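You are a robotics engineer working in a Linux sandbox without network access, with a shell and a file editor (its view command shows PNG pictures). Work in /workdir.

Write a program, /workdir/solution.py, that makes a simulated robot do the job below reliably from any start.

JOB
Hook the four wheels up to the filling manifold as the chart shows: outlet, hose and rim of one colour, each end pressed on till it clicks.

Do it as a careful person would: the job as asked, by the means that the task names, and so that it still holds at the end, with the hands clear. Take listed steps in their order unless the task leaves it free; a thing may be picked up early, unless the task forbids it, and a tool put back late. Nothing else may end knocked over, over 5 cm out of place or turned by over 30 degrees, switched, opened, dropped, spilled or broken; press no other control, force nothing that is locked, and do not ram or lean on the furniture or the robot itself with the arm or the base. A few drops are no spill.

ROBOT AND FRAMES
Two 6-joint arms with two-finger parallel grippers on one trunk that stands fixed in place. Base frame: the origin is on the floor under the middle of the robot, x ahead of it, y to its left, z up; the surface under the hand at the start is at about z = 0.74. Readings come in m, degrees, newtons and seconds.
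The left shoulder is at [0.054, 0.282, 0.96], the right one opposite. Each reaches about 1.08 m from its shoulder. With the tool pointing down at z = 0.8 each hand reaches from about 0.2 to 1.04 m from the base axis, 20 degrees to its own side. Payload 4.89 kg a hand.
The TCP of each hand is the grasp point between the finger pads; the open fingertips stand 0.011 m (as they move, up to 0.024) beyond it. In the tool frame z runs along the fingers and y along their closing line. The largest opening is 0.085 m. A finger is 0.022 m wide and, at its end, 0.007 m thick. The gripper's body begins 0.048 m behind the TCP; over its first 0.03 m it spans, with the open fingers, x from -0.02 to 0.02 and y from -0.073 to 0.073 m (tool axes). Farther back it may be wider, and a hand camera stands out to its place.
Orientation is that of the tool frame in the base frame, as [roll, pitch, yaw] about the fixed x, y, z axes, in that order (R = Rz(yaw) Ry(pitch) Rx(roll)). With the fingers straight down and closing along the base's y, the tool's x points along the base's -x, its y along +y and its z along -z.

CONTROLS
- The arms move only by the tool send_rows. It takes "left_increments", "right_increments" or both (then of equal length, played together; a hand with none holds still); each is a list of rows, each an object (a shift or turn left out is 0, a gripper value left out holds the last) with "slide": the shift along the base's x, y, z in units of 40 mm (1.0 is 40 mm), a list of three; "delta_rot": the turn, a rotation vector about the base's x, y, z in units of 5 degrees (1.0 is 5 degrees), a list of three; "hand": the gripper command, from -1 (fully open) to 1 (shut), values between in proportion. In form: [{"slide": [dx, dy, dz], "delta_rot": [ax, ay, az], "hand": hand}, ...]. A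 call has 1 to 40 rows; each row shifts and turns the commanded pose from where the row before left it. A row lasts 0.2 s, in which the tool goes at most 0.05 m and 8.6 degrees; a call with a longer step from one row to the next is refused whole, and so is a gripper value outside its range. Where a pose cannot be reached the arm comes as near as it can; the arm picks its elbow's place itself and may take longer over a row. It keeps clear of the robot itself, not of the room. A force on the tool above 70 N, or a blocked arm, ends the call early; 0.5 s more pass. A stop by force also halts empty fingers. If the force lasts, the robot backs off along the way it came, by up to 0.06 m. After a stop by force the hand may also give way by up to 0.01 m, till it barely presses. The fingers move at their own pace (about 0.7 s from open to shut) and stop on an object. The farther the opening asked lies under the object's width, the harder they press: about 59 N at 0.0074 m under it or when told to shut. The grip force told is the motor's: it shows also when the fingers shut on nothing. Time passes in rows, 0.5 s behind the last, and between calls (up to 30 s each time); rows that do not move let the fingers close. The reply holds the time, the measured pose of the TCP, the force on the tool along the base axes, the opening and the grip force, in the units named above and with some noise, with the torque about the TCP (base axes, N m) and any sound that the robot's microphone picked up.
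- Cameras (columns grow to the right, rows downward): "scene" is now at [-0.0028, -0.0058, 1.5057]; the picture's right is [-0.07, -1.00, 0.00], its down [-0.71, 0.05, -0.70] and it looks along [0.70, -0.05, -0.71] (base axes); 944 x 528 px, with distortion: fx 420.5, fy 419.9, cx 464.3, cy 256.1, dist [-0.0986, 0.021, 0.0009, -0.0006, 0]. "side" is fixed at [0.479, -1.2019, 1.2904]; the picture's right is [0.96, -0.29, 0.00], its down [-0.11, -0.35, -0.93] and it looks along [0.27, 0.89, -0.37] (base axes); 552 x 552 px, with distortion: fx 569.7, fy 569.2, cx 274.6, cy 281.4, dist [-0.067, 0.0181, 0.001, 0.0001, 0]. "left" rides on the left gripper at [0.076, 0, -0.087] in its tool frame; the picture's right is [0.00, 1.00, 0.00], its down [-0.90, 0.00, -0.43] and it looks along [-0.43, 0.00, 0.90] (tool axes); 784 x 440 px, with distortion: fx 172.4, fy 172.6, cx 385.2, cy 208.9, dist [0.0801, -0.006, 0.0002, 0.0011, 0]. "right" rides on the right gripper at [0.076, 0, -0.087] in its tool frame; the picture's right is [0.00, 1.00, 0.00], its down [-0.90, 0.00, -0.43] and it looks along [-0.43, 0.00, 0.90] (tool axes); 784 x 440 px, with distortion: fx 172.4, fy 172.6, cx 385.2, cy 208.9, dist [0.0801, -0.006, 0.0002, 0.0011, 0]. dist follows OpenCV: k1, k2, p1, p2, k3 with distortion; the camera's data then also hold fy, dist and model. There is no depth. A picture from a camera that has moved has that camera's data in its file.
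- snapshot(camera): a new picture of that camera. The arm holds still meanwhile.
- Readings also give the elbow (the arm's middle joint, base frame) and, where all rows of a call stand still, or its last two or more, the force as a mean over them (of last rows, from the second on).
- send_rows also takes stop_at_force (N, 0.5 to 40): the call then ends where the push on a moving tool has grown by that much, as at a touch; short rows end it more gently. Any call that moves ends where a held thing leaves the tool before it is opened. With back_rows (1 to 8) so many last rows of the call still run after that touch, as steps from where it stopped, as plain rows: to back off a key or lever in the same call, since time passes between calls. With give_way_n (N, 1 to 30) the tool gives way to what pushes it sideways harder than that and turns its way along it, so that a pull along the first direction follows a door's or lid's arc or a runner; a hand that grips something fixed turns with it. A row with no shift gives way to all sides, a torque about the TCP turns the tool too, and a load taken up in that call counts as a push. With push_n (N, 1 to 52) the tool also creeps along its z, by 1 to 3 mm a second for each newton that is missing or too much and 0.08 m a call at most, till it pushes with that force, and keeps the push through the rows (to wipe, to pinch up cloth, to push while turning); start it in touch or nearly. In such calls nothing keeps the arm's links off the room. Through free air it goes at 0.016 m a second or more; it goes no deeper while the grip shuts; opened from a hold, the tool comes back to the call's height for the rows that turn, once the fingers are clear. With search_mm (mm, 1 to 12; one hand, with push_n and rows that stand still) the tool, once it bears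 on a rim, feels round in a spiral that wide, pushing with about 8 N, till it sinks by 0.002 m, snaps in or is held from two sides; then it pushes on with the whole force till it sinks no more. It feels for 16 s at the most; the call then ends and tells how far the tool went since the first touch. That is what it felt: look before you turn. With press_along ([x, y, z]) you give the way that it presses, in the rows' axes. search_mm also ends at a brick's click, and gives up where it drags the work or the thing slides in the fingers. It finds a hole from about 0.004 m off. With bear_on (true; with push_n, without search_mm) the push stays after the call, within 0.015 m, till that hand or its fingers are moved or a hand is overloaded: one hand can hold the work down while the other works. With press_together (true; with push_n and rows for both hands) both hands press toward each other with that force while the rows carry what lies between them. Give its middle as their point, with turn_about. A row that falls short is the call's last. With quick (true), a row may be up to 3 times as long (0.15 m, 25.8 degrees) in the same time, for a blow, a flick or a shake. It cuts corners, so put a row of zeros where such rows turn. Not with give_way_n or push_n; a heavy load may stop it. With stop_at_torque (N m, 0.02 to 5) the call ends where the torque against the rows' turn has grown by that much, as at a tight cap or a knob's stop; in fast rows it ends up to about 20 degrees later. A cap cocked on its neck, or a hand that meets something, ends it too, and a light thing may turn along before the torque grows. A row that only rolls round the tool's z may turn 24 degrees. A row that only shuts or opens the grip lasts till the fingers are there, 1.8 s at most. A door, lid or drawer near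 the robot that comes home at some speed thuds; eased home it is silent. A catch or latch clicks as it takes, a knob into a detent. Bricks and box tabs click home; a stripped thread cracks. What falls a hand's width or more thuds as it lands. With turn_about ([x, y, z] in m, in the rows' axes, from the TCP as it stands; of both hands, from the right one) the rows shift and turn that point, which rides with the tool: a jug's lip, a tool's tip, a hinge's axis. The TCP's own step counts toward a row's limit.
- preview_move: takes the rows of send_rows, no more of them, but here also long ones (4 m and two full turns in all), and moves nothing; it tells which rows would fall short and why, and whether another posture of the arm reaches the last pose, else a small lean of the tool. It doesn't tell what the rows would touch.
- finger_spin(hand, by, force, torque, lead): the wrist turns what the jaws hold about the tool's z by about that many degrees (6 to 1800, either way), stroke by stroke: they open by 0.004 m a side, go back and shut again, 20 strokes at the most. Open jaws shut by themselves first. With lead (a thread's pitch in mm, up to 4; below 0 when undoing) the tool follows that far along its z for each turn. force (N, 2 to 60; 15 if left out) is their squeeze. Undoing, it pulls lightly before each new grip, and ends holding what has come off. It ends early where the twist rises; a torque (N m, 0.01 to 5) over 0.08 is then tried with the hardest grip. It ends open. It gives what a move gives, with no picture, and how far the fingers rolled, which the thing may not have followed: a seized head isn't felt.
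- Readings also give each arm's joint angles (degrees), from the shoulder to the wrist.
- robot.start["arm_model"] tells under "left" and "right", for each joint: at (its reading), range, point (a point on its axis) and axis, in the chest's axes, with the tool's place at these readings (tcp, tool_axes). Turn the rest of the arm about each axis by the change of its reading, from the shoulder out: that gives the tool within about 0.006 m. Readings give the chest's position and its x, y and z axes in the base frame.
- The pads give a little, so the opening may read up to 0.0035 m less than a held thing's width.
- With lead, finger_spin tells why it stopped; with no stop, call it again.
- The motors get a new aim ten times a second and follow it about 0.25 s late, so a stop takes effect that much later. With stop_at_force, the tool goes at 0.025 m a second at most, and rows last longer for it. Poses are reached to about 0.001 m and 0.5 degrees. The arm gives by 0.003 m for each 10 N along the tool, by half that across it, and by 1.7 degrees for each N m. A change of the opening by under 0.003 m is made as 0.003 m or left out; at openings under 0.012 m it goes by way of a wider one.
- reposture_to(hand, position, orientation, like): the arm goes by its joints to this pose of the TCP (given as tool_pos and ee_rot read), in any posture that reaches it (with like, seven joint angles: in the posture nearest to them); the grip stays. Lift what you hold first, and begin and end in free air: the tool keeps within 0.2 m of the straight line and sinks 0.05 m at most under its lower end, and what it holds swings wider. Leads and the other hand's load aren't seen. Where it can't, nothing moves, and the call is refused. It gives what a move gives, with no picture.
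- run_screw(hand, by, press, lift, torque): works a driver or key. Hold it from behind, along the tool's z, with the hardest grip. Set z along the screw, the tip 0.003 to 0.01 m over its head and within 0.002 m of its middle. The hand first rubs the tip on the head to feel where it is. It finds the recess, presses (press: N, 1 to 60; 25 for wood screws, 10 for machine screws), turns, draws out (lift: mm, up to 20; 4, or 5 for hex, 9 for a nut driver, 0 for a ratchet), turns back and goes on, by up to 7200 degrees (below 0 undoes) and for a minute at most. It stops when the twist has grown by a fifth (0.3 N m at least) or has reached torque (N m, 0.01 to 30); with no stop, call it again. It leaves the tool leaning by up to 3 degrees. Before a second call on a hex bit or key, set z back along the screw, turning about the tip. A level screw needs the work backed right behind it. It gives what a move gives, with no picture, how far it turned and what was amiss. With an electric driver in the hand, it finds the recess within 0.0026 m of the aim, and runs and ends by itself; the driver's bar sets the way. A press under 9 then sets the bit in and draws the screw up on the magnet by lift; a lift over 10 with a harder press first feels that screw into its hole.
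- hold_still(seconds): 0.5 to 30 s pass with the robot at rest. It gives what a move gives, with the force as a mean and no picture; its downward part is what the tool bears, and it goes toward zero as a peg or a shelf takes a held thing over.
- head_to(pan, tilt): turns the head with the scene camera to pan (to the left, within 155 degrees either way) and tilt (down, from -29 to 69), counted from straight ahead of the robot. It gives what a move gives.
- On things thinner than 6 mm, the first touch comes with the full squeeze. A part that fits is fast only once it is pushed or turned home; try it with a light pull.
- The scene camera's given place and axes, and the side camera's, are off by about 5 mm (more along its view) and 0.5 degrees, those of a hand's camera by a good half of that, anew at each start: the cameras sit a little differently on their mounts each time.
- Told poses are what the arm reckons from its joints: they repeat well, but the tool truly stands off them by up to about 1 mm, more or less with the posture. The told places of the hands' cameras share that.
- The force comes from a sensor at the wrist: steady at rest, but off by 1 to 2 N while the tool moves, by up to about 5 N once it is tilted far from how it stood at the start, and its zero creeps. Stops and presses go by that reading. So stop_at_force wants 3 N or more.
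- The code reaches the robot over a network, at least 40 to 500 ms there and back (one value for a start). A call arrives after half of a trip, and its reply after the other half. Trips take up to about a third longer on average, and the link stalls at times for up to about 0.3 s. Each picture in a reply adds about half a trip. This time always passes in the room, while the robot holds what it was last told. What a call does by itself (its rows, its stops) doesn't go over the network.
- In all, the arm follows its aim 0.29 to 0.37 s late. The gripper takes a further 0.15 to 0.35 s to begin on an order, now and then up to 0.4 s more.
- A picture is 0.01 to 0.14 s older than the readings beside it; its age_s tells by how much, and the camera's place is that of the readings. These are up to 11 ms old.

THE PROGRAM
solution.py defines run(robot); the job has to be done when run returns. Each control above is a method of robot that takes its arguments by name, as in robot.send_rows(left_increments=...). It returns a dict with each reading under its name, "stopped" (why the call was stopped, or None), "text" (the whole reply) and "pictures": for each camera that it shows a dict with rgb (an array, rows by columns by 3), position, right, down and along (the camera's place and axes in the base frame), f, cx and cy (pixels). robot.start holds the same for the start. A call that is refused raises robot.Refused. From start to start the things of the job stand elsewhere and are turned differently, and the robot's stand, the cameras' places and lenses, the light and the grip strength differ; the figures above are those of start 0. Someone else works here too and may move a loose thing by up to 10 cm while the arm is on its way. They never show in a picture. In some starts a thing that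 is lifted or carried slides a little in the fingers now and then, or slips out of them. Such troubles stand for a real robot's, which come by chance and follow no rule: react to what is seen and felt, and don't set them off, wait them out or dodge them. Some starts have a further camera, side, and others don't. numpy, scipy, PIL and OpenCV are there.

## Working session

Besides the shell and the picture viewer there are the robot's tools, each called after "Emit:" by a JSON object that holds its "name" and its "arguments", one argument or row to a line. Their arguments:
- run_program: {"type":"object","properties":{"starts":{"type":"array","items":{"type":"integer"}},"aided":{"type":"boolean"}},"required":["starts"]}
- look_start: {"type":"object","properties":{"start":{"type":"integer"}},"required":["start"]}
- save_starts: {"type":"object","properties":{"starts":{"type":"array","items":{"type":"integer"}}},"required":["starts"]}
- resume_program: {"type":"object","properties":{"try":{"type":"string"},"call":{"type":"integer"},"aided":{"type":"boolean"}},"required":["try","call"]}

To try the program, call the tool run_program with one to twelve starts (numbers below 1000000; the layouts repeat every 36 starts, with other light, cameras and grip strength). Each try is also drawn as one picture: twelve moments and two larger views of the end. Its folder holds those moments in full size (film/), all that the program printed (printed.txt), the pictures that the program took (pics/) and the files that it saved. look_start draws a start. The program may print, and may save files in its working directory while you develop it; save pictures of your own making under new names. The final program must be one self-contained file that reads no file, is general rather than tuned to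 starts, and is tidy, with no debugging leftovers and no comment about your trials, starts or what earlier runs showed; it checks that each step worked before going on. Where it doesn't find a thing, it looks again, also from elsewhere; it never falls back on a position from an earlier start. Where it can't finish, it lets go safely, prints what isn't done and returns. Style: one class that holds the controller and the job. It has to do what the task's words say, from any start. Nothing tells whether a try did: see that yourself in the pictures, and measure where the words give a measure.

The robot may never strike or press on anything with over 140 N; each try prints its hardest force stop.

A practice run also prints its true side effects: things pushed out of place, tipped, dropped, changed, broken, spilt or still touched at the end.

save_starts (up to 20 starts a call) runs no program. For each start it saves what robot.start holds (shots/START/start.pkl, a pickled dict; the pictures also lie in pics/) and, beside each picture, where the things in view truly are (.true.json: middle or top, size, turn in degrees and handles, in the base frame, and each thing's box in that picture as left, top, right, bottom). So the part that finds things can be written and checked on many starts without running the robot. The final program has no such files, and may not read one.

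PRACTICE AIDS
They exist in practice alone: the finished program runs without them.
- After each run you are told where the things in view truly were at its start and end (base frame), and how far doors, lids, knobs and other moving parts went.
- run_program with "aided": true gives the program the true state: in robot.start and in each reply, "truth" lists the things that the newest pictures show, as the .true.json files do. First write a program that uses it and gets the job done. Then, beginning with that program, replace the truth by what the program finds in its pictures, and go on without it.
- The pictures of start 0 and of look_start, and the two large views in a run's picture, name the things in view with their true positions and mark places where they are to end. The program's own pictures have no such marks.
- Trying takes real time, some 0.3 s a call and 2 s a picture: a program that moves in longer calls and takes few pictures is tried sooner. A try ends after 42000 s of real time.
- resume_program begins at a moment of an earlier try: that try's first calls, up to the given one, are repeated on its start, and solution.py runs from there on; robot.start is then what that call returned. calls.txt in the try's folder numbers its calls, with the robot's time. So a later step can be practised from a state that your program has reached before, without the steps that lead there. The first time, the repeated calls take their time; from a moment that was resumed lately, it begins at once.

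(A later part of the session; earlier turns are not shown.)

```bash
cd /workdir; cat src/e_plan.py
```

```text
# ---------------------------------------------------------------- room for the gripper

@lru_cache
def gripper_points(opening):
    return np.vstack([block_points(block, 0.009) for block in gripper_blocks(opening)])


def placed(pose, points):
    return pose[0] + points @ pose[1].T


def moved(pose, offset):
    return pose[0] + offset, pose[1]


def count_inside(blocks, poses, points, margin=0.005):
    """How many of the points lie in or close to some blocks of the tool, in any of some poses."""
    x, y, z = np.array([(points - position) @ rotation for position, rotation in poses]).T
    inside = np.zeros(x.shape, bool)
    for one, other in np.array(blocks):
        part = np.clip((z - one[0]) / (other[0] - one[0]), 0, 1)
        near_z, x0, x1, y0, y1 = (start + part * (end - start) for start, end in zip(one, other))
        inside |= np.max([np.abs(z - near_z), x0 - x, x - x1, y0 - y, y - y1], 0) < margin
    return inside.any(1).sum()


def room_of(scene, poses, opening):
    """The least gap between the gripper in some poses and the things that do not give way."""
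    return clearance(scene, np.vstack([placed(pose, gripper_points(opening)) for pose in poses])).min()


def other_hoses(scene, colour):
    """Points on the hoses of the other colours and on their loose ends."""
    points = [cloud for paint, cloud in scene.hoses.items() if paint != colour]
    points += [cone(fit.middle, fit.axis, start, end, radius - 0.003)[::4] for fit in scene.ends.values()
               if fit.colour != colour for start, end, radius, _ in FITTING[fit.kind].parts]
    return np.vstack(points)


def can_reach(scene, hand, poses):
    """Whether an arm gets to all these poses with its wrist clear of the table and the work."""
    if not all(reachable(hand, *pose) for pose in poses):
        return False
    joints = np.vstack([posture(hand, *pose).joints for pose in poses])
    return min(clearance(scene, joints).min(), joints[:, 2].min() - TABLE) > 0.08


def holding(held, place, azimuth, dip=90):
    """The tool's pose with the held end at a place, its tip dipping by some degrees, its hose toward an azimuth."""
    cos, sin = np.cos(np.radians(dip)), np.sin(np.radians(dip))
    rotation = (frame(sin * DOWN - cos * level(azimuth), cos * DOWN + sin * level(azimuth))
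                @ frame(held.axis, np.array([0, 0, 1.0])).T)
    return place - rotation @ held.middle, rotation


def facing(pose):
    """The azimuth toward which a pose leads the hose of a held end."""
    return azimuth_of(np.cross(DOWN, pose[1][:, 1]))


def in_tool(pose, fit):
    return Record(middle=(fit.middle - pose[0]) @ pose[1], axis=fit.axis @ pose[1])


def grasps_of(scene, fit):
    """The ways to take a hose end, the fingers slanting so that its tip stands free, or else a piece of hose."""
    slants, least_depth = ((90, 65, 45), 0.002) if fit.kind == "hose" else ((45, 55, 65, 75), 0.0055)
    own = scene.hoses[fit.colour]
    soft = np.vstack([other_hoses(scene, fit.colour), own[np.linalg.norm(own - fit.middle, axis=1) > 0.045]])
    soft = soft[np.linalg.norm((soft - fit.middle)[:, :2], axis=1) < 0.2]
    up, sideways = across(fit.axis)
    options = []
    for slant, roll in product(slants, range(-180, 180, 12)):
        inward = -np.cos(np.radians(roll)) * up - np.sin(np.radians(roll)) * sideways
        rotation = frame(np.cos(np.radians(slant)) * fit.axis + np.sin(np.radians(slant)) * inward, fit.axis)
        corner = fit.middle + fit.axis * min(0, 0.016 - 0.022 * np.sin(np.radians(slant)))
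        touching = corner - rotation @ (-0.011, 0, finger_reach(GRIP_WIDTH)), rotation
        for opening in (0.036, 0.027):
            lowest = min(placed(touching, gripper_points(width))[:, 2].min() for width in (opening, GRIP_WIDTH))
            depth = min(0.012, (lowest - TABLE - 0.0012) / max(-inward[2], 0.05))
            if depth < least_depth or inward[2] > 0.3:
                continue
            pose = moved(touching, inward * depth)
            way_in = [moved(pose, -inward * back) for back in (0, 0.012, 0.03, APPROACH)]
            room = room_of(scene, way_in[::2], opening)
            if room < 0.002:
                continue
            way_in += [moved(way_in[-1], rise * UP) for rise in (0.03, 0.07, 0.11, 0.15)]
            tip = finger_reach(opening)
            jaws = [[(z, -0.011, 0.011, -opening / 2 - 0.008, opening / 2 + 0.008) for z in (tip, tip - 0.035)]]
            cost = (0.05 * abs(slant - slants[0]) + 400 * max(least_depth + 0.002 - depth, 0) + 0.6 * (opening < 0.03)
                    + 300 * max(0.008 - room, 0) + 0.5 * (1 + rotation[2, 2]) + 0.003 * abs(roll)
                    + 0.5 * count_inside(jaws, [pose], soft, 0.0035)
                    + 0.1 * count_inside(gripper_blocks(opening), way_in, soft))
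            options.append(Record(pose=pose, inward=inward, opening=opening, slant=slant, cost=cost,
                                  held=in_tool(pose, fit)))
    return options


def best_grasp(scene, hand, grasps, luck):
    """The cheapest of some grasps that a hand can reach. Luck adds to each cost, so that a second try differs."""
    for grasp in sorted(grasps, key=lambda grasp: grasp.cost + luck()):
        if can_reach(scene, hand, [grasp.pose, moved(grasp.pose, -APPROACH * grasp.inward)]):
            return grasp
    return None


def look_poses(scene, hand, fit):
    """Two poses of the open gripper from which its camera sees a hose end from either side, if there is room."""
    soft = np.vstack(list(scene.hoses.values()))
    screens = cKDTree(soft[np.linalg.norm(soft - fit.middle, axis=1) > 0.035])
    options = []
    for azimuth, height in product(range(-120, 121, 30), (0.12, 0.15, 0.19, 0.25)):
        rotation, sideways = leaning(azimuth, 15), level(azimuth + 90)
        cameras = [fit.middle + height * (UP + aside * sideways - 0.2 * level(azimuth)) for aside in (0.55, 0, -0.55)]
        poses = [(camera - rotation @ CAMERA_PLACE, rotation) for camera in cameras]
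        if can_reach(scene, hand, poses) and room_of(scene, poses, OPEN) > 0.012:
            way = poses + [moved(pose, rise * UP) for pose in poses[::2] for rise in (0.05, 0.1)]
            sight = np.linspace(fit.middle, cameras[::2], 16)[1:].reshape(-1, 3)
            cost = (20 * height + abs(fit.axis @ sideways) + abs(azimuth) / 180
                    + 0.3 * count_inside(gripper_blocks(OPEN), way, soft, 0.012)
                    + 1.5 * (clearance(scene, sight) < 0.008).sum() + 0.5 * (screens.query(sight)[0] < 0.012).sum())
            options.append((cost, poses[::2]))
    return min(options, key=lambda option: option[0], default=(0, []))[1]


def seatings_of(scene, fit, held):
    """The azimuths from which a held end can be pressed on and left again, with what each costs."""
    place, soft = seated_middle(scene, fit.colour, fit.kind), other_hoses(scene, fit.colour)
    options = []
    for azimuth in range(-130, 131, 10):
        pose = holding(held, place, azimuth)
        way = [pose, moved(pose, 0.035 * UP), moved(pose, 0.075 * UP), moved(pose, 0.015 * UP - 0.04 * level(azimuth))]
        room = room_of(scene, way[::3], LET_GO)
        if room > 0.002:
            cost = 300 * max(0.005 - room, 0) + 0.08 * count_inside(gripper_blocks(LET_GO), way, soft)
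            options.append(Record(azimuth=azimuth, place=place, way=way, cost=cost))
    return options


# ---------------------------------------------------------------- leading a hose

def hose_length(scene, colour):
    outer = np.linalg.norm(scene.sockets[colour, "plug"] - scene.manifold.middle) > OUTLET_PITCH
    return OUTER_HOSE if outer else INNER_HOSE


def anchor_of(scene, colour):
    """The socket of the end that is on, for a hose that is begun; None for a loose one."""
    return next((scene.sockets[colour, kind] for kind in FITTING if (colour, kind) in scene.on), None)


def runs_from(points, place):
    """How far along a traced hose its points lie from the one nearest to a place."""
    gaps = np.linalg.norm(points[:, None] - points, axis=-1)
    links = np.maximum(gaps * (gaps < 0.02), minimum_spanning_tree(gaps).toarray())
    return dijkstra(links, directed=False, indices=np.linalg.norm(points - place, axis=1).argmin())


def far_end(scene, colour, place):
    points = np.vstack([scene.hoses[colour], place])
    return points[runs_from(points, place).argmax()]


def astray(scene, colour):
    """Whether a hose lies over or among the manifold and the wheels."""
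    points = scene.hoses[colour]
    behind = (points - scene.manifold.middle) @ scene.manifold.front < 0.015
    return (behind & (clearance(scene, points * (1, 1, 0) + (TABLE + 0.03) * UP) < 0.005)).sum() > 5


def landing_cost(scene, colour, spot):
    """How ill a spot suits a hose's free end. It belongs on the open strip in front of the manifold."""
    spot = at_height(spot, TABLE + 0.01)
    offset = spot - scene.manifold.middle
    before, room = offset @ scene.manifold.front, clearance(scene, spot)
    if not 0.02 < before < 0.18 or abs(offset @ scene.manifold.along) > 0.5 or room < 0.02:
        return np.inf
    gaps = [np.linalg.norm(fit.middle - spot) for fit in scene.ends.values() if fit.colour != colour]
    crowd = sum((np.linalg.norm(points - spot, axis=1) < 0.025).sum() for paint, points in scene.hoses.items() if paint != colour)
    return (50 * max(0.06 - room, 0) + 50 * max(before - 0.125, 0) + 0.04 * crowd
            + sum(30 * max(0.045 - gap, 0) for gap in gaps))


def span_of(link, height):
    """How far off on the table the free end of a taut hose lies when its other end is held at a height."""
    return np.sqrt(max(link ** 2 - (height - TABLE - 0.01) ** 2, 0))


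def towed(scene, link, free, places):
    """Where a hose's free end comes to lie when the hose is led through some places, and what that way costs.

    It costs to draw the end over things, and to push the hose together or swing it round while its end lies.
    """
    path = np.vstack([np.linspace(start, end, 1 + int(np.linalg.norm(end - start) / 0.025), endpoint=False)
                      for start, end in zip(places, places[1:])] + [places[-1]])
    track = []
    for place in path:
        offset = (free - place) * (1, 1, 0)
        offset *= min(1, span_of(link, place[2]) / (np.linalg.norm(offset) + 1e-9))
        free = at_height(place + offset, max(TABLE + 0.01, place[2] - link))
        track.append(free)
    track = np.array(track)
    chords = (track - path) / link
    flatness = np.linalg.norm(chords[:, :2], axis=1)
    caught = sum(clearance(scene, path + part * link * chords) < 0.005 for part in (0.7, 0.85, 1))
    snags = np.linalg.norm(np.diff(track[:, :2], axis=0), axis=1) @ (caught * flatness)[1:]
    pushed = np.maximum(-np.diff(np.linalg.norm(chords, axis=1)), 0).sum()
    swung = np.abs(wrap(np.diff(azimuth_of(chords.T)))) @ (np.minimum(flatness[1:], flatness[:-1]) > 0.15)
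    return free, 10 * snags + 12 * pushed ** 2 + (swung / 90) ** 2


def hoisting(place, free, link):
    """Places that lift a hose from its near end until it hangs clear over where its free end lay."""
    top = at_height(free, TABLE + link + 0.06)
    return [at_height(top + np.cos(angle) * (place - top), place[2] + np.sin(angle) * (top[2] - place[2]))
            for angle in np.radians([22, 45, 68, 90])]


def lowering(landing, place, link):
    """Places that set a hanging hose's free end down on a spot and lay the hose, taut, toward a place."""
    foot, toward = at_height(landing, TABLE + 0.01), unit((place - landing) * (1, 1, 0))
    angles = np.linspace(np.pi / 2, np.arcsin((place[2] - foot[2]) / link), 5)[:-1]
    return [foot + (link + 0.05) * UP] + [foot + link * (np.cos(angle) * toward + np.sin(angle) * UP) for angle in angles]


def sweeping(scene, anchor, start, end, radius, height):
    """Places that swing a hose round the end that is on, by the front, from one place toward another."""
    front = azimuth_of(scene.manifold.front)
    offsets = [(place - anchor)[:2] for place in (start, end)]
    polar = [(wrap(azimuth_of(offset) - front), min(np.linalg.norm(offset), radius)) for offset in offsets]
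    return [at_height(anchor + distance * level(front + angle), height)
            for angle, distance in np.linspace(*polar, 2 + int(abs(polar[1][0] - polar[0][0]) / 25))[:-1]]


def turned_to(anchor, places, azimuths):
    """For each place the azimuth between two given ones that faces an anchor best, beginning with the first."""
    return [azimuths[0]] + [np.clip(azimuth_of(anchor - place), min(azimuths), max(azimuths)) for place in places[1:]]


def way_of(places, azimuths, dips):
    """Places, each with an azimuth and a dip; those given run evenly from the first place to the last."""
    at = np.linspace(1, 0, len(places))[::-1]
    return list(zip(places, *(np.interp(at, np.linspace(0, 1, len(values)), values) for values in (azimuths, dips))))


def trails_of(scene, fit):
    """The ways for a hose's first end to its socket: dragging the hose along, or hanging it up and laying it anew."""
    colour, front = fit.colour, scene.manifold.front
    over, link = at_height(scene.sockets[colour, fit.kind], CARRY), hose_length(scene, colour) - 0.027
    free, span = far_end(scene, colour, fit.middle), span_of(link, CARRY)
    trails = [Record(lift=[at_height(fit.middle, CARRY - 0.04)], carry=[over + before * front], cost=before)
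              for before in (0.09, 0.13, 0.17)]
    for landing in (over + span * level(azimuth) for azimuth in range(-180, 180, 6)):
        if np.isfinite(landing_cost(scene, colour, landing)):
            trails.append(Record(lift=hoisting(fit.middle, free, link), carry=lowering(landing, over, link), cost=2.5))
    soft = other_hoses(scene, colour)
    for trail in trails:
        trail.landing, cost = towed(scene, link, free, [fit.middle] + trail.lift + trail.carry + [over])
        trail.azimuth = azimuth_of(trail.landing - over)
        slack = 1 - np.linalg.norm((trail.landing - over)[:2]) / span
        arch = np.linspace(over, trail.landing, 20)[1:15]
        trail.cost += (cost + landing_cost(scene, colour, trail.landing + 0.04 * slack * front)
                       + 100 * max(0.012 - clearance(scene, arch).min(), 0)
                       + 0.2 * (cKDTree(soft).query(arch)[0] < 0.015).sum())
    return [trail for trail in trails if np.isfinite(trail.cost)]


def layings_of(scene, piece, free):
    """The ways to lay a hose that is held by a piece out straight, with its free end in front of the manifold."""
    manifold, colour, length = scene.manifold, piece.colour, hose_length(scene, piece.colour)
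    anchor, layings = anchor_of(scene, colour), []
    if anchor is not None:
        run = length + 0.03 - piece.beyond
        radius, height = (np.interp(run, (0.08, 0.15, 0.22, 0.28, 0.35, 0.5), values) for values in
                          ((0.04, 0.105, 0.15, 0.21, 0.28, 0.43), (0.16, 0.145, 0.08, 0.025, 0.014, 0.014)))
        for angle in range(-180, 180, 6):
            place = at_height(anchor + radius * level(angle), TABLE + height)
            sweep = sweeping(scene, anchor, piece.middle, place, 0.55 * run, min(CARRY + piece.beyond, CARRY + 0.4 * run))
            cost = landing_cost(scene, colour, anchor + (length - 0.06) * level(angle))
            layings.append(Record(lift=sweep[:1], carry=sweep[1:], place=place, azimuth=wrap(angle + 180), cost=cost))
        return [laying for laying in layings if np.isfinite(laying.cost)]
    link = length - 0.015 - piece.beyond
    ends = np.array([fit.middle for fit in scene.ends.values() if fit.colour != colour]).reshape(-1, 3)
    for before, along, sign in product((0.08, 0.105, 0.13), np.arange(-0.42, 0.43, 0.06), (1, -1)):
        place = at_height(manifold.middle + before * manifold.front + along * manifold.along, TABLE + 0.014)
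        toward = sign * manifold.along
        near_cost = landing_cost(scene, colour, place - piece.beyond * toward)
        low = CARRY - 0.04 + piece.beyond
        for lift, carry, cost in (([at_height(piece.middle, low)], [at_height(place + 0.15 * toward, low)], 0),
                                  (hoisting(piece.middle, free, link), lowering(place + (link + 0.07) * toward, place, link), 2)):
            if np.isfinite(near_cost):
                landing, towing = towed(scene, link, free, [piece.middle] + lift + carry + [place])
                line = np.linspace(place, landing + 0.07 * unit(landing - place), 20)
                cost += (near_cost + towing + landing_cost(scene, colour, line[-1]) + 20 * (link - (landing - place) @ toward)
                         + 60 * np.maximum(0.035 - np.linalg.norm(line[:, None] - ends, axis=-1).min(0), 0).sum())
                layings.append(Record(lift=lift, carry=carry, place=place, azimuth=azimuth_of(toward), cost=cost))
    return [laying for laying in layings if np.isfinite(laying.cost)]


# ---------------------------------------------------------------- plans

def cheapest(scene, plans):
    """The plan that costs least once its ways are turned into poses that the arm can reach; None if there is none."""
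    best = Record(cost=np.inf)
    for plan in sorted(plans, key=lambda plan: plan.cost)[:200]:
        if plan.cost >= best.cost:
            break
        wanted = [holding(plan.grasp.held, *step) for step in plan.lift + plan.carry]
        poses = [within_reach(plan.hand, pose) for pose in wanted]
        if can_reach(scene, plan.hand, poses) and room_of(scene, poses, GRIP_WIDTH) > 0:
            path = [pose for start, end in zip(poses, poses[1:] + [plan.goal]) for pose in between(plan.hand, start, end, 0.03)]
            plan.cost += (8 * sum(np.linalg.norm(pose[0] - aim[0]) for pose, aim in zip(poses, wanted))
                          + 0.08 * count_inside(gripper_blocks(GRIP_WIDTH), path, other_hoses(scene, plan.fit.colour)))
            plan.lift, plan.carry = poses[:len(plan.lift)], poses[len(plan.lift):]
            best = min(best, plan, key=lambda plan: plan.cost)
    return best if np.isfinite(best.cost) else None


def press_plan(scene, fit, hands, luck):
    """The cheapest way to bring a hose end to its socket."""
    grasps, anchor = grasps_of(scene, fit), anchor_of(scene, fit.colour)
    trails = trails_of(scene, fit) if anchor is None else []
    plans = []
    for hand, slant in product(hands, {grasp.slant for grasp in grasps}):
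        grasp = best_grasp(scene, hand, [grasp for grasp in grasps if grasp.slant == slant], luck)
        for seating in seatings_of(scene, fit, grasp.held) if grasp else []:
            if not can_reach(scene, hand, seating.way):
                continue
            azimuths, upright = (facing(grasp.pose), seating.azimuth), 90 - slant
            common = dict(hand=hand, fit=fit, grasp=grasp, seating=seating, goal=seating.way[2])
            cost = grasp.cost + seating.cost + luck() + 30 * max(0.04 - posture(hand, *seating.way[2]).spare, 0)
            for trail in trails:
                plans.append(Record(**common, lift=way_of(trail.lift, azimuths[:1], [upright]), landing=trail.landing,
                                    carry=way_of(trail.carry, azimuths[1:], [upright, 70]),
                                    cost=cost + trail.cost + (wrap(seating.azimuth - trail.azimuth) / 45) ** 2))
            for before in (0, 0.08) if anchor is not None else ():
                via = at_height(seating.place + before * scene.manifold.front, CARRY)
                sweep = sweeping(scene, anchor, fit.middle, via, hose_length(scene, fit.colour) - 0.12, CARRY)
                plans.append(Record(**common, lift=way_of(sweep[:1], azimuths[:1], [70]), landing=anchor,
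                                    carry=way_of(sweep[1:] + [via], turned_to(anchor, sweep, azimuths)[1:] + [azimuths[1]], [90]),
                                    cost=cost + before + 0.3 * (wrap(seating.azimuth - azimuth_of(anchor - seating.place)) / 45) ** 2))
    return cheapest(scene, plans)


def reseat_plan(scene, colour, kind, last_azimuth, luck):
    """The cheapest way to grip an end that stands in its socket by its ferrule, across the way it was last held.

    The pads then set it upright, and their lowest corners bear on its shoulder, so that it cannot slide.
    """
    scene = Record(**{**vars(scene), "on": scene.on - {(colour, kind)}})
    fit, axis = Record(colour=colour, kind=kind), unit([1, 0, 1])
    held = Record(axis=axis, middle=(0.011, 0, finger_reach(FERRULE_WIDTH)) - FITTING[kind].shoulder * axis)
    arch = scene.hoses[colour]
    arch = arch[np.linalg.norm((arch - scene.sockets[colour, kind])[:, :2], axis=1) > 0.025]
    plans = [Record(hand=hand, fit=fit, seating=seating,
                    cost=seating.cost + luck() + 4 * (level(seating.azimuth) @ level(last_azimuth)) ** 2
                    + 0.08 * count_inside(gripper_blocks(LET_GO), seating.way, arch) - SIDE[hand] * seating.place[1])
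             for hand, seating in product(SIDE, seatings_of(scene, fit, held)) if can_reach(scene, hand, seating.way)]
    return min(plans, key=lambda plan: plan.cost, default=None)


def laying_plans(scene, hand, piece, grasp, layings):
    """Plans that lay a hose down in each of some ways, with one hand and one grasp."""
    plans, upright = [], 90 - grasp.slant
    for laying in layings:
        goal = holding(grasp.held, laying.place, laying.azimuth, 0)
        if can_reach(scene, hand, [goal]) and room_of(scene, [goal], LET_GO) > 0.004:
            azimuths = facing(grasp.pose), laying.azimuth
            turning = azimuths if anchor_of(scene, piece.colour) is not None else azimuths[1:]
            plans.append(Record(hand=hand, fit=piece, grasp=grasp, seating=None, goal=goal,
                                lift=way_of(laying.lift, azimuths[:1], [upright]),
                                carry=way_of(laying.carry + [laying.place + 0.04 * UP], turning, [upright, upright, 0]),
                                cost=grasp.cost + laying.cost + 30 * piece.beyond + abs(azimuths[1] - azimuths[0]) / 360))
    return plans


def pieces_of(scene, colour):
    """Straight pieces of a hose that might be gripped. Each points to the nearest free end, some way beyond it."""
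    points, anchor = scene.hoses[colour], anchor_of(scene, colour)
    if len(points) < 10:
        return []
    if anchor is None:
        one = far_end(scene, colour, points.mean(0))
        ways = [runs_from(points, end) for end in (one, far_end(scene, colour, one))]
        wanted = (0.06, 0.1, 0.16)
    else:
        ways = [hose_length(scene, colour) + 0.05 - runs_from(points, anchor + 0.02 * UP)]
        wanted = np.arange(0.06, hose_length(scene, colour) - 0.07, 0.04)
    pieces = []
    for way, beyond in product(ways, wanted):
        near = np.abs(way - beyond) < 0.016
        if near.sum() >= 4 and np.ptp(points[near], axis=0).max() < 0.045:
            middle = points[near].mean(0)
            axis = unit((beyond - way[near]) @ (points[near] - middle))
            if middle[2] < TABLE + 0.008:
                middle, axis = at_height(middle, TABLE + HOSE_WIDTH / 2), unit(axis * (1, 1, 0))
            pieces.append(Record(colour=colour, kind="hose", middle=middle, axis=axis, beyond=beyond))
    return pieces


def shift_plan(scene, colour, luck):
    """The cheapest way to take a hose by a piece near its end and lay it out in front of the manifold."""
    plans = []
    for piece in pieces_of(scene, colour):
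        grasps = grasps_of(scene, piece)
        chosen = {hand: best_grasp(scene, hand, grasps, luck) for hand in SIDE}
        if any(chosen.values()):
            layings = layings_of(scene, piece, far_end(scene, colour, piece.middle + piece.beyond * piece.axis))
            for laying in layings:
                laying.cost += luck()
            plans += [plan for hand, grasp in chosen.items() if grasp for plan in laying_plans(scene, hand, piece, grasp, layings)]
    return cheapest(scene, plans)
```

```bash
cd /workdir; cat src/f_job.py
```

```text
# ---------------------------------------------------------------- the job

class WheelHookUp:
    """Drives the robot through the job: look over the table, put one hose end on, look again."""

    STATIONS = [((0.68, 0.16), 18), ((0.82, 0.22), -5), ((0.74, 0.45), 5)]
    FURTHER_STATIONS = [((0.82, 0.4), -10), ((0.75, 0.13), 0), ((0.6, 0.32), 25)]
    PARKING = ((0.52, 0.66), 0)
    MOST_STEPS = 30

    def __init__(self, robot):
        self.robot = robot
        self.reading = robot.start
        self.mounts = {}
        self.told_places = {}
        for hand in SIDE:
            picture = robot.start["pictures"][hand]
            self.told_places[hand] = (picture["position"] - self.pose(hand)[0]) @ tool_rotation(picture)
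        self.scene = Record(manifold=None, wheels={}, sockets={}, on=set(), hoses={}, ends={})
        self.pressed = set()
        self.stuck = {}
        self.snaps = 0
        self.setbacks = Counter()
        self.random = np.random.default_rng(0)

    # ---- moving and feeling

    def pose(self, hand):
        return (np.array(self.reading[hand + "_tool_pos"]),
                Rotation.from_euler("xyz", self.reading[hand + "_ee_rot"], degrees=True).as_matrix())

    def height(self, hand):
        return self.reading[hand + "_tool_pos"][2]

    def width(self, hand):
        return self.reading[hand + "_gripper_width"]

    def force(self, hand):
        return np.array(self.reading.get(hand + "_mean force", self.reading[hand + "_force"]))

    def force_at_rest(self, hand):
        self.send({hand: [{}] * 3})
        return self.force(hand)

    def send(self, rows, **options):
        """Plays rows, given by hand, and tells whether they ran to their end."""
        count = max(map(len, rows.values()))
        for first in range(0, count, 40):
            part = {hand + "_increments": (own + [{}] * (count - len(own)))[first:first + 40] for hand, own in rows.items()}
            self.reading = self.robot.send_rows(**part, **options)
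            self.snaps += "snap" in self.reading["text"]
            if self.reading["stopped"]:
                return False
        return True

    def rows_to(self, hand, poses, step=ROW_SHIFT, opening=None):
        path = [self.pose(hand)]
        for pose in poses:
            path += between(hand, path[-1], pose, step)
        rows = rows_through(path) + [{}]
        if opening is not None:
            rows[0]["hand"] = grip_value(opening)
        return rows

    def go(self, hand, *poses, step=ROW_SHIFT, opening=None, **options):
        return self.send({hand: self.rows_to(hand, poses, step, opening)}, **options)

    def shift(self, hand, offset):
        """Moves the hand's aim by a small offset, whatever it presses on."""
        count = 1 + int(np.linalg.norm(offset) / 0.005)
        return self.send({hand: [{"slide": (offset / count / 0.04).tolist()}] * count + [{}] * 3})

    def grip(self, hand, opening):
        self.send({hand: [{"hand": grip_value(opening)}]})

    def holds(self, plan):
        return abs(self.width(plan.hand) - (HOSE_WIDTH - 0.001 if plan.fit.kind == "hose" else GRIP_WIDTH + 0.001)) < 0.0028

    def travel_height(self):
        """A height for the hands that is clear of the arches of the hoses."""
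        finished = [colour for colour in PAINT if all((colour, kind) in self.scene.on for kind in FITTING)]
        return TABLE + 0.28 + 0.08 * any(hose_length(self.scene, colour) == OUTER_HOSE for colour in finished)

    def aloft(self, hand, pose):
        return within_reach(hand, (at_height(pose[0], max(self.travel_height(), pose[0][2])), pose[1]))

    def go_both(self, place, lean):
        """Takes the open hands to a place and its mirror image at travelling height."""
        poses = {hand: self.aloft(hand, (np.array([place[0], place[1] * side, 0]), leaning(0, lean))) for hand, side in SIDE.items()}
        self.send({hand: self.rows_to(hand, [pose], opening=OPEN) for hand, pose in poses.items()})

    def withdraw(self, hand):
        """Lifts the empty hand out of the work, slipping aside if a hose has caught on it, and takes it to its own side."""
        for azimuth in (180, 90 * SIDE[hand], -90 * SIDE[hand]):
            if self.go(hand, self.aloft(hand, self.pose(hand)), stop_at_force=5):
                break
            self.go(hand, moved(self.pose(hand), 0.03 * DOWN + 0.07 * level(azimuth)), stop_at_force=5)
        self.go(hand, self.aloft(hand, (np.array([0.68, 0.22 * SIDE[hand], 0]), leaning(0, 15))))

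    # ---- looking

    def picture(self, hand):
        return self.robot.snapshot(camera=hand)["pictures"][hand]

    def look(self, hand):
        return make_view(self.picture(hand), self.mounts[hand], self.told_places[hand], self.width(hand))

    def look_round(self, stations):
        """The views of both hands from some stations, which shift a little once something has gone amiss."""
        pictures = {hand: [] for hand in SIDE}
        for place, lean in stations:
            aside = self.random.uniform((-0.05, -0.01), (0.01, 0.05)) if self.setbacks else 0
            self.go_both(np.array(place) + aside, lean)
            for hand in SIDE:
                pictures[hand].append(self.picture(hand))
        self.mounts = self.mounts or {hand: camera_mount(pictures[hand]) for hand in SIDE}
        return [make_view(picture, self.mounts[hand], self.told_places[hand], OPEN) for hand in SIDE for picture in pictures[hand]]

    def survey(self):
        """Looks over the table, from further places if anything is missing, and tells whether the sockets were found."""
        views = []
        for stations in (self.STATIONS, self.FURTHER_STATIONS):
            views += self.look_round(stations)
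            found = self.find_sockets(views)
            if found and self.find_hoses(views):
                break
        self.go_both(*self.PARKING)
        return found

    def find_sockets(self, views):
        scene = self.scene
        for colour in PAINT:
            wheel = find_wheel(views, colour)
            valve = None if wheel is None else find_valve(views, colour, wheel)
            if valve is None:
                return False
            scene.wheels[colour], scene.sockets[colour, "chuck"] = wheel, valve
        scene.manifold = scene.manifold or find_manifold(views, scene.wheels)
        if scene.manifold:
            scene.sockets.update({(colour, "plug"): top for colour, top in scene.manifold.outlets.items()})
        return scene.manifold is not None

    def find_hoses(self, views):
        """Traces the hoses and tells whether every end shows: on where it was pressed on, and loose otherwise."""
        scene = self.scene
        scene.on, scene.ends = set(self.pressed), {}
        for colour in sorted(PAINT, key=lambda colour: colour == "yellow"):
            points, thickness = trace_hose(views, scene, colour)
            scene.hoses[colour] = thinned(points)
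            scene.on -= {(colour, kind) for kind in FITTING if not standing(scene, colour, kind)}
            if any((colour, kind) not in scene.on for kind in FITTING):
                loose = find_fittings(views, scene, colour, points, thickness)
                scene.ends.update({(colour, kind): fit for kind, fit in loose.items() if (colour, kind) not in scene.on})
        return scene.on == self.pressed and len(scene.on) + len(scene.ends) == len(ENDS)

    def look_closely(self, plan):
        """The hose end as it shows from two places near it; None if it is no longer there, or is the other end."""
        hand, fit, views = plan.hand, plan.fit, []
        poses = look_poses(self.scene, hand, fit)
        if not poses:
            return fit
        self.go(hand, self.aloft(hand, poses[0]))
        for pose in poses:
            if not self.go(hand, pose, step=0.02):
                return None
            views.append(self.look(hand))
        fits = refit(views, self.scene, fit), fitting_near(views, self.scene, fit.colour, fit.middle)
        best = min(filter(None, fits), key=lambda fit: fit.misfit, default=None)
        return best if best and best.kind == fit.kind else None

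    # ---- handling a hose

    def take(self, plan):
        """Grips a hose end or a piece of hose and gives its pose in the tool, or None with the hand open again."""
        hand, fit, grasp = plan.hand, plan.fit, plan.grasp
        before = moved(grasp.pose, -APPROACH * grasp.inward)
        self.go(hand, self.aloft(hand, self.pose(hand)), self.aloft(hand, before), opening=grasp.opening)
        if self.go(hand, before, step=0.015) and self.go(hand, moved(grasp.pose, -0.022 * grasp.inward), stop_at_force=6):
            near = fit if fit.kind == "hose" else refit([self.look(hand)], self.scene, fit)
            if near and np.linalg.norm(near.middle - fit.middle) < 0.006:
                offset = near.middle - fit.middle
                aim = moved(grasp.pose, (offset - grasp.inward * (offset @ grasp.inward)) * (1, 1, 0))
                self.go(hand, aim, step=0.004, stop_at_force=7)
                if np.linalg.norm(self.pose(hand)[0] - aim[0]) < 0.003:
                    self.grip(hand, 0.002 * (fit.kind == "hose"))
                    if self.holds(plan):
                        held = in_tool(self.pose(hand), near)
                        held.middle[1], held.axis = 0, unit(held.axis * (1, 0, 1))
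                        return held
                    self.grip(hand, grasp.opening)
        self.go(hand, before, step=0.015)
        return None

    def carry(self, plan, way_out=()):
        """Lifts what is held and brings it near its place, minding the pull of a hose that lies or is on."""
        hand = plan.hand
        tied = {} if anchor_of(self.scene, plan.fit.colour) is None else {"stop_at_force": 9}
        return (self.go(hand, *way_out, *plan.lift, stop_at_force=7) and self.holds(plan)
                and self.go(hand, *plan.carry, step=0.018, **tied) and self.holds(plan))

    def set_down(self, hand, pose):
        """Lowers what is held to a pose, or until it touches, and lets go of it."""
        self.go(hand, pose, stop_at_force=4)
        self.grip(hand, LET_GO)
        self.go(hand, moved(self.pose(hand), 0.04 * UP), step=0.01)

    def retrace(self, plan):
        """Takes what is held back along the way it came and lets go of it there."""
        way = [moved(plan.grasp.pose, -0.02 * plan.grasp.inward + 0.01 * UP)] + plan.lift + plan.carry
        passed = np.argmin([np.linalg.norm(pose[0] - self.pose(plan.hand)[0]) for pose in way])
        self.go(plan.hand, *way[:max(passed, 1)][::-1], stop_at_force=9)
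        self.set_down(plan.hand, moved(plan.grasp.pose, 0.003 * UP))

    def give_back(self, plan, held):
        """Lays a hose whose end did not go on out on the table again, or only opens the hand if the end is lost."""
        hand, scene, pose = plan.hand, self.scene, self.pose(plan.hand)
        if not self.holds(plan):
            self.grip(hand, LET_GO)
            return
        piece = Record(colour=plan.fit.colour, kind=plan.fit.kind, middle=placed(pose, held.middle), beyond=0.012)
        grasp = Record(pose=pose, held=held, slant=plan.grasp.slant, cost=0)
        back = cheapest(scene, laying_plans(scene, hand, piece, grasp, layings_of(scene, piece, plan.landing)))
        if back and self.carry(back):
            self.set_down(hand, back.goal)
        else:
            self.retrace(plan)

    def line_up(self, plan, held):
        """Looks at the held end and its socket from just over it. Gives the end's pose in the tool, or None."""
        hand, scene, colour, kind = plan.hand, self.scene, plan.fit.colour, plan.fit.kind
        azimuth, views = plan.seating.azimuth, []
        for aside in ((0.025, -0.025) if kind == "chuck" else (0,)):
            place = at_height(scene.sockets[colour, kind] + aside * level(azimuth + 90), CARRY - 0.01)
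            if not (self.go(hand, holding(held, place, azimuth), step=0.012) and self.holds(plan)):
                return None
            views.append(self.look(hand))
        if kind == "chuck" and not self.sight_valve(views, colour, level(azimuth)):
            return None
        return held_pose(views[-1], plan.fit, held)

    def sight_valve(self, views, colour, ahead):
        """Corrects a valve's place by close views, which tell little of its distance. False if its wheel has moved."""
        wheel = find_wheel(views, colour)
        valve = None if wheel is None else find_valve(views, colour, wheel)
        if valve is None:
            return False
        offset = valve - self.scene.sockets[colour, "chuck"]
        self.scene.sockets[colour, "chuck"] = valve - ahead * np.clip(offset @ ahead, -0.005, 0.005)
        if np.linalg.norm(offset) > 0.015:
            self.scene.wheels[colour] = wheel
            return False
        return True

    def press_on(self, plan, held):
        """Sets the held end into its socket, feeling for it if need be, and presses. Tells whether it went in."""
        hand, colour, kind = plan.hand, plan.fit.colour, plan.fit.kind
        position, rotation = holding(held, seated_middle(self.scene, colour, kind), plan.seating.azimuth)
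        tip = held.middle + FITTING[kind].tip * held.axis
        seat, mouth = position[2], (self.scene.sockets[colour, kind] - rotation @ tip)[2]
        if not (self.go(hand, (at_height(position, mouth + 0.03), rotation), step=0.012)
                and self.go(hand, (at_height(position, mouth + 0.004), rotation), stop_at_force=5)):
            return False
        free, snaps = self.force_at_rest(hand), self.snaps
        self.go(hand, (position + 0.002 * UP, rotation), step=0.002, stop_at_force=8)
        if self.height(hand) > mouth - 0.0016:
            self.send({hand: [{}] * 5}, push_n=10, search_mm=6, press_along=DOWN.tolist())
            self.send({hand: self.rows_to(hand, [(placed(self.pose(hand), tip) - rotation @ tip, rotation)]) + [{}] * 2})
        push = self.press_down(hand, free, snaps, seat, 15)
        if push > 15 and self.height(hand) < mouth - 0.001:
            self.press_down(hand, free, snaps, seat, 48)
            self.stuck[colour, kind] = plan.seating.azimuth
        elif self.snaps == snaps:
            self.ease_off(hand, free)
            self.go(hand, (at_height(self.pose(hand)[0], mouth + 0.03), rotation), step=0.003, stop_at_force=5)
            return False
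        if self.snaps > snaps:
            self.stuck.pop((colour, kind), None)
        self.pressed.add((colour, kind))
        self.ease_off(hand, free)
        return True

    def press_down(self, hand, free, snaps, seat, limit):
        """Presses ever harder, with no force sideways, until a snap, a limit, or the hand sinks past its seat.

        The force on the free tool and the snaps heard so far are given. Gives the last push.
        """
        for _ in range(25):
            load = self.force(hand) - free
            if self.snaps > snaps or load[2] > limit or self.height(hand) < seat - 0.003:
                break
            self.shift(hand, 0.003 * DOWN + 0.0002 * load * (1, 1, 0))
        return load[2]

    def ease_off(self, hand, free):
        for _ in range(6):
            load = self.force(hand) - free
            if np.linalg.norm(load) < 3:
                break
            self.shift(hand, load * (0.0002, 0.0002, 0.0005))

    def leave(self, plan):
        """Lets go of a seated end and backs out from under its hose."""
        hand, back = plan.hand, -level(plan.seating.azimuth)
        self.grip(hand, LET_GO)
        pose = self.pose(hand)
        self.go(hand, moved(pose, 0.04 * back + 0.015 * UP), moved(pose, 0.07 * back + 0.08 * UP), stop_at_force=8)

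    # ---- the job

    def luck(self, task):
        """A source of random extra costs, so that a task that went amiss is tried in another way."""
        return lambda: self.random.uniform(0, min(self.setbacks[task], 3))

    def next_plan(self):
        """What to do next: hoses are finished one by one, the inner ones first; one that lies badly is laid anew."""
        scene, ranks = self.scene, {}
        for end, azimuth in self.stuck.items():
            plan = end in scene.on and self.setbacks[end] < 5 and reseat_plan(scene, *end, azimuth, self.luck(end))
            if plan:
                return plan
        unfinished = [colour for colour in PAINT if any((colour, kind) not in scene.on for kind in FITTING)]
        inner = [colour for colour in unfinished if hose_length(scene, colour) == INNER_HOSE]
        for colour in unfinished:
            rank = -30 if anchor_of(scene, colour) is not None else 0 if colour in inner else 12
            ranks.update({end: rank for end in scene.ends if end[0] == colour})
            ranks[colour, "hose"] = -15 if rank > 0 and inner and astray(scene, colour) else rank + 4.5
        best = Record(rank=np.inf, plan=None)
        for rank, task in sorted((rank + self.setbacks[task] * (2 + self.setbacks[task]), task) for task, rank in ranks.items()):
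            if rank < best.rank:
                plan = (press_plan(scene, scene.ends[task], SIDE, self.luck(task)) if task in scene.ends
                        else shift_plan(scene, task[0], self.luck(task)))
                if plan and rank + plan.cost < best.rank:
                    best = Record(rank=rank + plan.cost, plan=plan)
        return best.plan

    def lay_anew(self, plan):
        """Takes a hose by a piece and lays it out straight. As no end is put on by that, it tells False."""
        if self.take(plan):
            if self.carry(plan, [moved(plan.grasp.pose, -0.03 * plan.grasp.inward + 0.01 * UP)]):
                self.set_down(plan.hand, plan.goal)
            elif self.holds(plan):
                self.retrace(plan)
        return False

    def put_on(self, plan):
        """Takes a hose end and presses it on. Tells whether it went into its socket."""
        fit = self.look_closely(plan)
        plan = fit and press_plan(self.scene, fit, [plan.hand], self.luck((fit.colour, fit.kind)))
        held = plan and self.take(plan)
        if not held:
            return False
        if not self.carry(plan, [moved(plan.grasp.pose, -0.03 * plan.grasp.inward + 0.01 * UP)]):
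            if self.holds(plan):
                self.retrace(plan)
            return False
        for _ in range(2):
            seen = self.line_up(plan, held)
            if not seen:
                break
            held = seen
            if self.press_on(plan, held):
                self.leave(plan)
                return True
        self.give_back(plan, held)
        return False

    def reseat(self, plan):
        """Grips an end that is stuck short of its snap by its ferrule and presses harder. Tells whether it snapped."""
        hand, end, seated = plan.hand, (plan.fit.colour, plan.fit.kind), plan.seating.way[0]
        pose, snaps = moved(seated, 0.008 * UP), self.snaps
        before = moved(pose, 0.01 * UP - APPROACH * level(plan.seating.azimuth))
        self.stuck[end] = plan.seating.azimuth
        self.go(hand, self.aloft(hand, before), opening=LET_GO)
        if self.go(hand, before, pose, stop_at_force=6):
            free = self.force_at_rest(hand)
            self.grip(hand, 0)
            if abs(self.width(hand) - FERRULE_WIDTH) < 0.0025:
                self.press_down(hand, free, snaps, seated[0][2], 58)
            self.ease_off(hand, free)
            self.leave(plan)
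        if self.snaps > snaps:
            del self.stuck[end]
        return end not in self.stuck

    def step(self, plan):
        """Carries a plan out and takes the hand away empty."""
        hand, task = plan.hand, (plan.fit.colour, plan.fit.kind)
        action = self.reseat if task in self.scene.on else self.put_on if task in ENDS else self.lay_anew
        try:
            self.setbacks[task] += not action(plan)
        except self.robot.Refused as refusal:
            print("A move was refused:", refusal)
            self.setbacks[task] += 1
            if 0.004 < self.width(hand) < LET_GO - 0.01:
                self.set_down(hand, (at_height(self.pose(hand)[0], TABLE + 0.04), self.pose(hand)[1]))
        if self.width(hand) < LET_GO - 0.01:
            self.grip(hand, LET_GO)
        self.withdraw(hand)

    def missing(self):
        return [end for end in ENDS if end not in self.scene.on or end in self.stuck]

    def work(self):
        for steps_left in range(self.MOST_STEPS, -1, -1):
            found = self.survey()
            if not self.missing():
                return
            plan = found and steps_left and self.next_plan()
            if plan:
                self.step(plan)
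            else:
                self.setbacks["survey"] += 1
        print("Not done: these hose ends are not clicked on: " + ", ".join(" ".join(end) for end in self.missing()))


def run(robot):
    WheelHookUp(robot).work()
```

```bash
cd /workdir; cat tmp/dev_tail.py tmp/dev_job.py; ls runs
```

```text
import pickle as _pk, time as _tm
class _Proxy:
    def __init__(s, robot):
        s._r = robot; s.start = robot.start; s.Refused = robot.Refused
        s.truth = {}; s._f = open('calls.pkl', 'wb'); s._n = 0; s._save('start', {}, robot.start)
    def _save(s, name, kw, r):
        q = dict(r)
        if q.get('pictures'): q['pictures'] = {k: {a: b for a, b in p.items() if a != 'rgb'} for k, p in q['pictures'].items()}
        _pk.dump((name, kw, q), s._f); s._f.flush()
    def __getattr__(s, name):
        def call(**kw):
            s._n += 1
            try:
                r = getattr(s._r, name)(**kw)
            except s.Refused as e:
                LOG('   #%d REFUSED' % s._n, name, e); s._save(name, kw, {'refused': str(e)}); raise
            s._save(name, kw, r)
            if 'truth' in r and name == 'snapshot': s.truth.update({t['name']: t for t in r['truth']})
            if name == 'snapshot': LOG('   #%d snap' % s._n, kw['camera'])
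            else:
                known = ('time_s', 'left_', 'right_', 'chest', 'head', 'left joints', 'right joints', 'stopped')
                extra = [l[:110] for l in r['text'].split('\n') if l and not l.startswith(known)]
                for h in ('left', 'right'):
                    if h + '_increments' in kw:
                        LOG('   #%d' % s._n, h[0], 't%.0f' % r['time_s'], len(kw[h + '_increments']), {k: v for k, v in kw.items() if 'incr' not in k} or '', r[h + '_tool_pos'], 'F', r[h + '_force'], 'w', r[h + '_gripper_width'], (r['stopped'] or '')[:60], extra or '')
            return r
        return call
_logf = None
def LOG(*a):
    if _logf: print(*a, file=_logf, flush=True)
_run = run
def run(robot):
    global _logf
    np.set_printoptions(precision=4, suppress=True, linewidth=200)
    _logf = open('log.txt', 'w'); t0 = _tm.time()
    try:
        _run(_Proxy(robot))
    finally:
        LOG('real', _tm.time() - t0, 'cpu', _tm.process_time())


def _brief(p):
    if not p: return None
    if not hasattr(p,'grasp'): return '%s %s %s RESEAT cost %.1f az %.0f'%(p.hand,p.fit.colour,p.fit.kind,p.cost,p.seating.azimuth)
    s='%s %s %s cost %.1f | grasp c%.1f slant %d open %.3f az %.0f at %s'%(p.hand,p.fit.colour,p.fit.kind,p.cost,p.grasp.cost,p.grasp.slant,getattr(p.grasp,'opening',0),facing(p.grasp.pose),p.fit.middle.round(2))
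    if p.seating: return s+' | seat az %.0f c%.1f | hang %s land %s'%(p.seating.azimuth,p.seating.cost,len(p.lift)>1,p.landing[:2].round(2))
    return s+' beyond %.2f | hang %s to %s az %.0f'%(p.fit.beyond,len(p.lift)>1,p.goal[0].round(2),facing(p.goal))
def _fit(f): return f and '%s %s m%.2f'%(f.middle.round(4),f.axis.round(2),getattr(f,'misfit',0))
def _truth(job,colour,kind):
    t=getattr(job.robot,'truth',{}).get(colour+(' hose plug' if kind=='plug' else ' valve chuck'))
    return t and (t['centre'],t['tilt'])
def _centre(f,kind): return f.middle+f.axis*(0.0065 if kind=='plug' else 0.001)
def _wrap(name,after):
    f=getattr(WheelHookUp,name)
    def g(self,*a,**k):
        if name not in('next_plan','find_hoses'): LOG(' >',name)
        r=f(self,*a,**k); after(self,r,*a); return r
    setattr(WheelHookUp,name,g)
def _wrapf(name,after):
    f=globals()[name]
    def g(*a,**k):
        t=_tm.process_time(); r=f(*a,**k); after(r,_tm.process_time()-t,*a); return r
    globals()[name]=g
def _side(job):
    if FILM: job.robot.snapshot(camera='side' if 'side' in job.robot.start['pictures'] else 'scene')
def _surveyed(job,r):
    LOG('SURVEY',r,'on',' '.join(c[0]+k[0] for c,k in sorted(job.scene.on)),dict(job.setbacks))
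    for (c,k),f in job.scene.ends.items(): LOG('    end',c,k,_fit(f),'centre',_centre(f,k).round(3),_truth(job,c,k))
    job._n=getattr(job,'_n',0)+1; _pk.dump(job.scene,open('scene%02d.pkl'%job._n,'wb')); _side(job)
def _lined(job,r,plan,held):
    LOG('LINED',_fit(held),'->',_fit(r),'socket',job.scene.sockets[plan.fit.colour,plan.fit.kind])
    if r:
        p,R=job.pose(plan.hand); LOG('    centre',(p+R@_centre(r,plan.fit.kind)).round(4),_truth(job,plan.fit.colour,plan.fit.kind))
    _side(job)
FILM=False
_wrap('survey',_surveyed)
_wrapf('press_plan',lambda r,t,s,f,*a:LOG('    plan %.1fs'%t,f.colour,f.kind,_brief(r)))
_wrapf('shift_plan',lambda r,t,s,c,*a:LOG('    plan %.1fs'%t,c,'shift',_brief(r)))
_wrap('reseat',lambda j,r,*a:LOG('RESEATED',r))
_wrap('find_hoses',lambda j,r,*a:r or LOG('INCOMPLETE',len(a[0]),[c+' '+k for c in PAINT for k in FITTING if (c,k) not in j.scene.on and (c,k) not in j.scene.ends]))
_wrap('next_plan',lambda j,r:LOG('STEP',j._n if hasattr(j,'_n') else 0,_brief(r)))
_wrap('look_closely',lambda j,r,p:LOG('CLOSE',_fit(r),r and _centre(r,r.kind).round(4),_truth(j,p.fit.colour,p.fit.kind)))
_wrap('take',lambda j,r,p:(LOG('TAKE',_fit(r),j.width(p.hand)),_side(j)))
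_wrap('carry',lambda j,r,*a:(LOG('CARRY',r),_side(j)))
_wrap('line_up',_lined)
_wrap('press_on',lambda j,r,*a:(LOG('PRESS',r,j.stuck or ''),_side(j)))
_wrap('leave',lambda j,r,*a:_side(j))
_wrap('withdraw',lambda j,r,*a:None)
_wrap('retrace',lambda j,r,*a:LOG('RETRACED'))
_wrap('give_back',lambda j,r,*a:LOG('GAVE BACK'))
_wrap('lay_anew',lambda j,r,*a:LOG('LAID'))
_wrap('put_on',lambda j,r,*a:LOG('DONE' if r else 'FAILED'))
003_start0
004_start0
005_start0
006_start0
007_start0
008_start0
009_start0
009_start1
009_start12
009_start15
009_start17
009_start2
009_start24
009_start26
009_start3
009_start30
009_start31
009_start6
010_start0
010_start1
011_start0
012_start0
012_start1
012_start17
012_start2
013_start17
014_start0
015_start2
```

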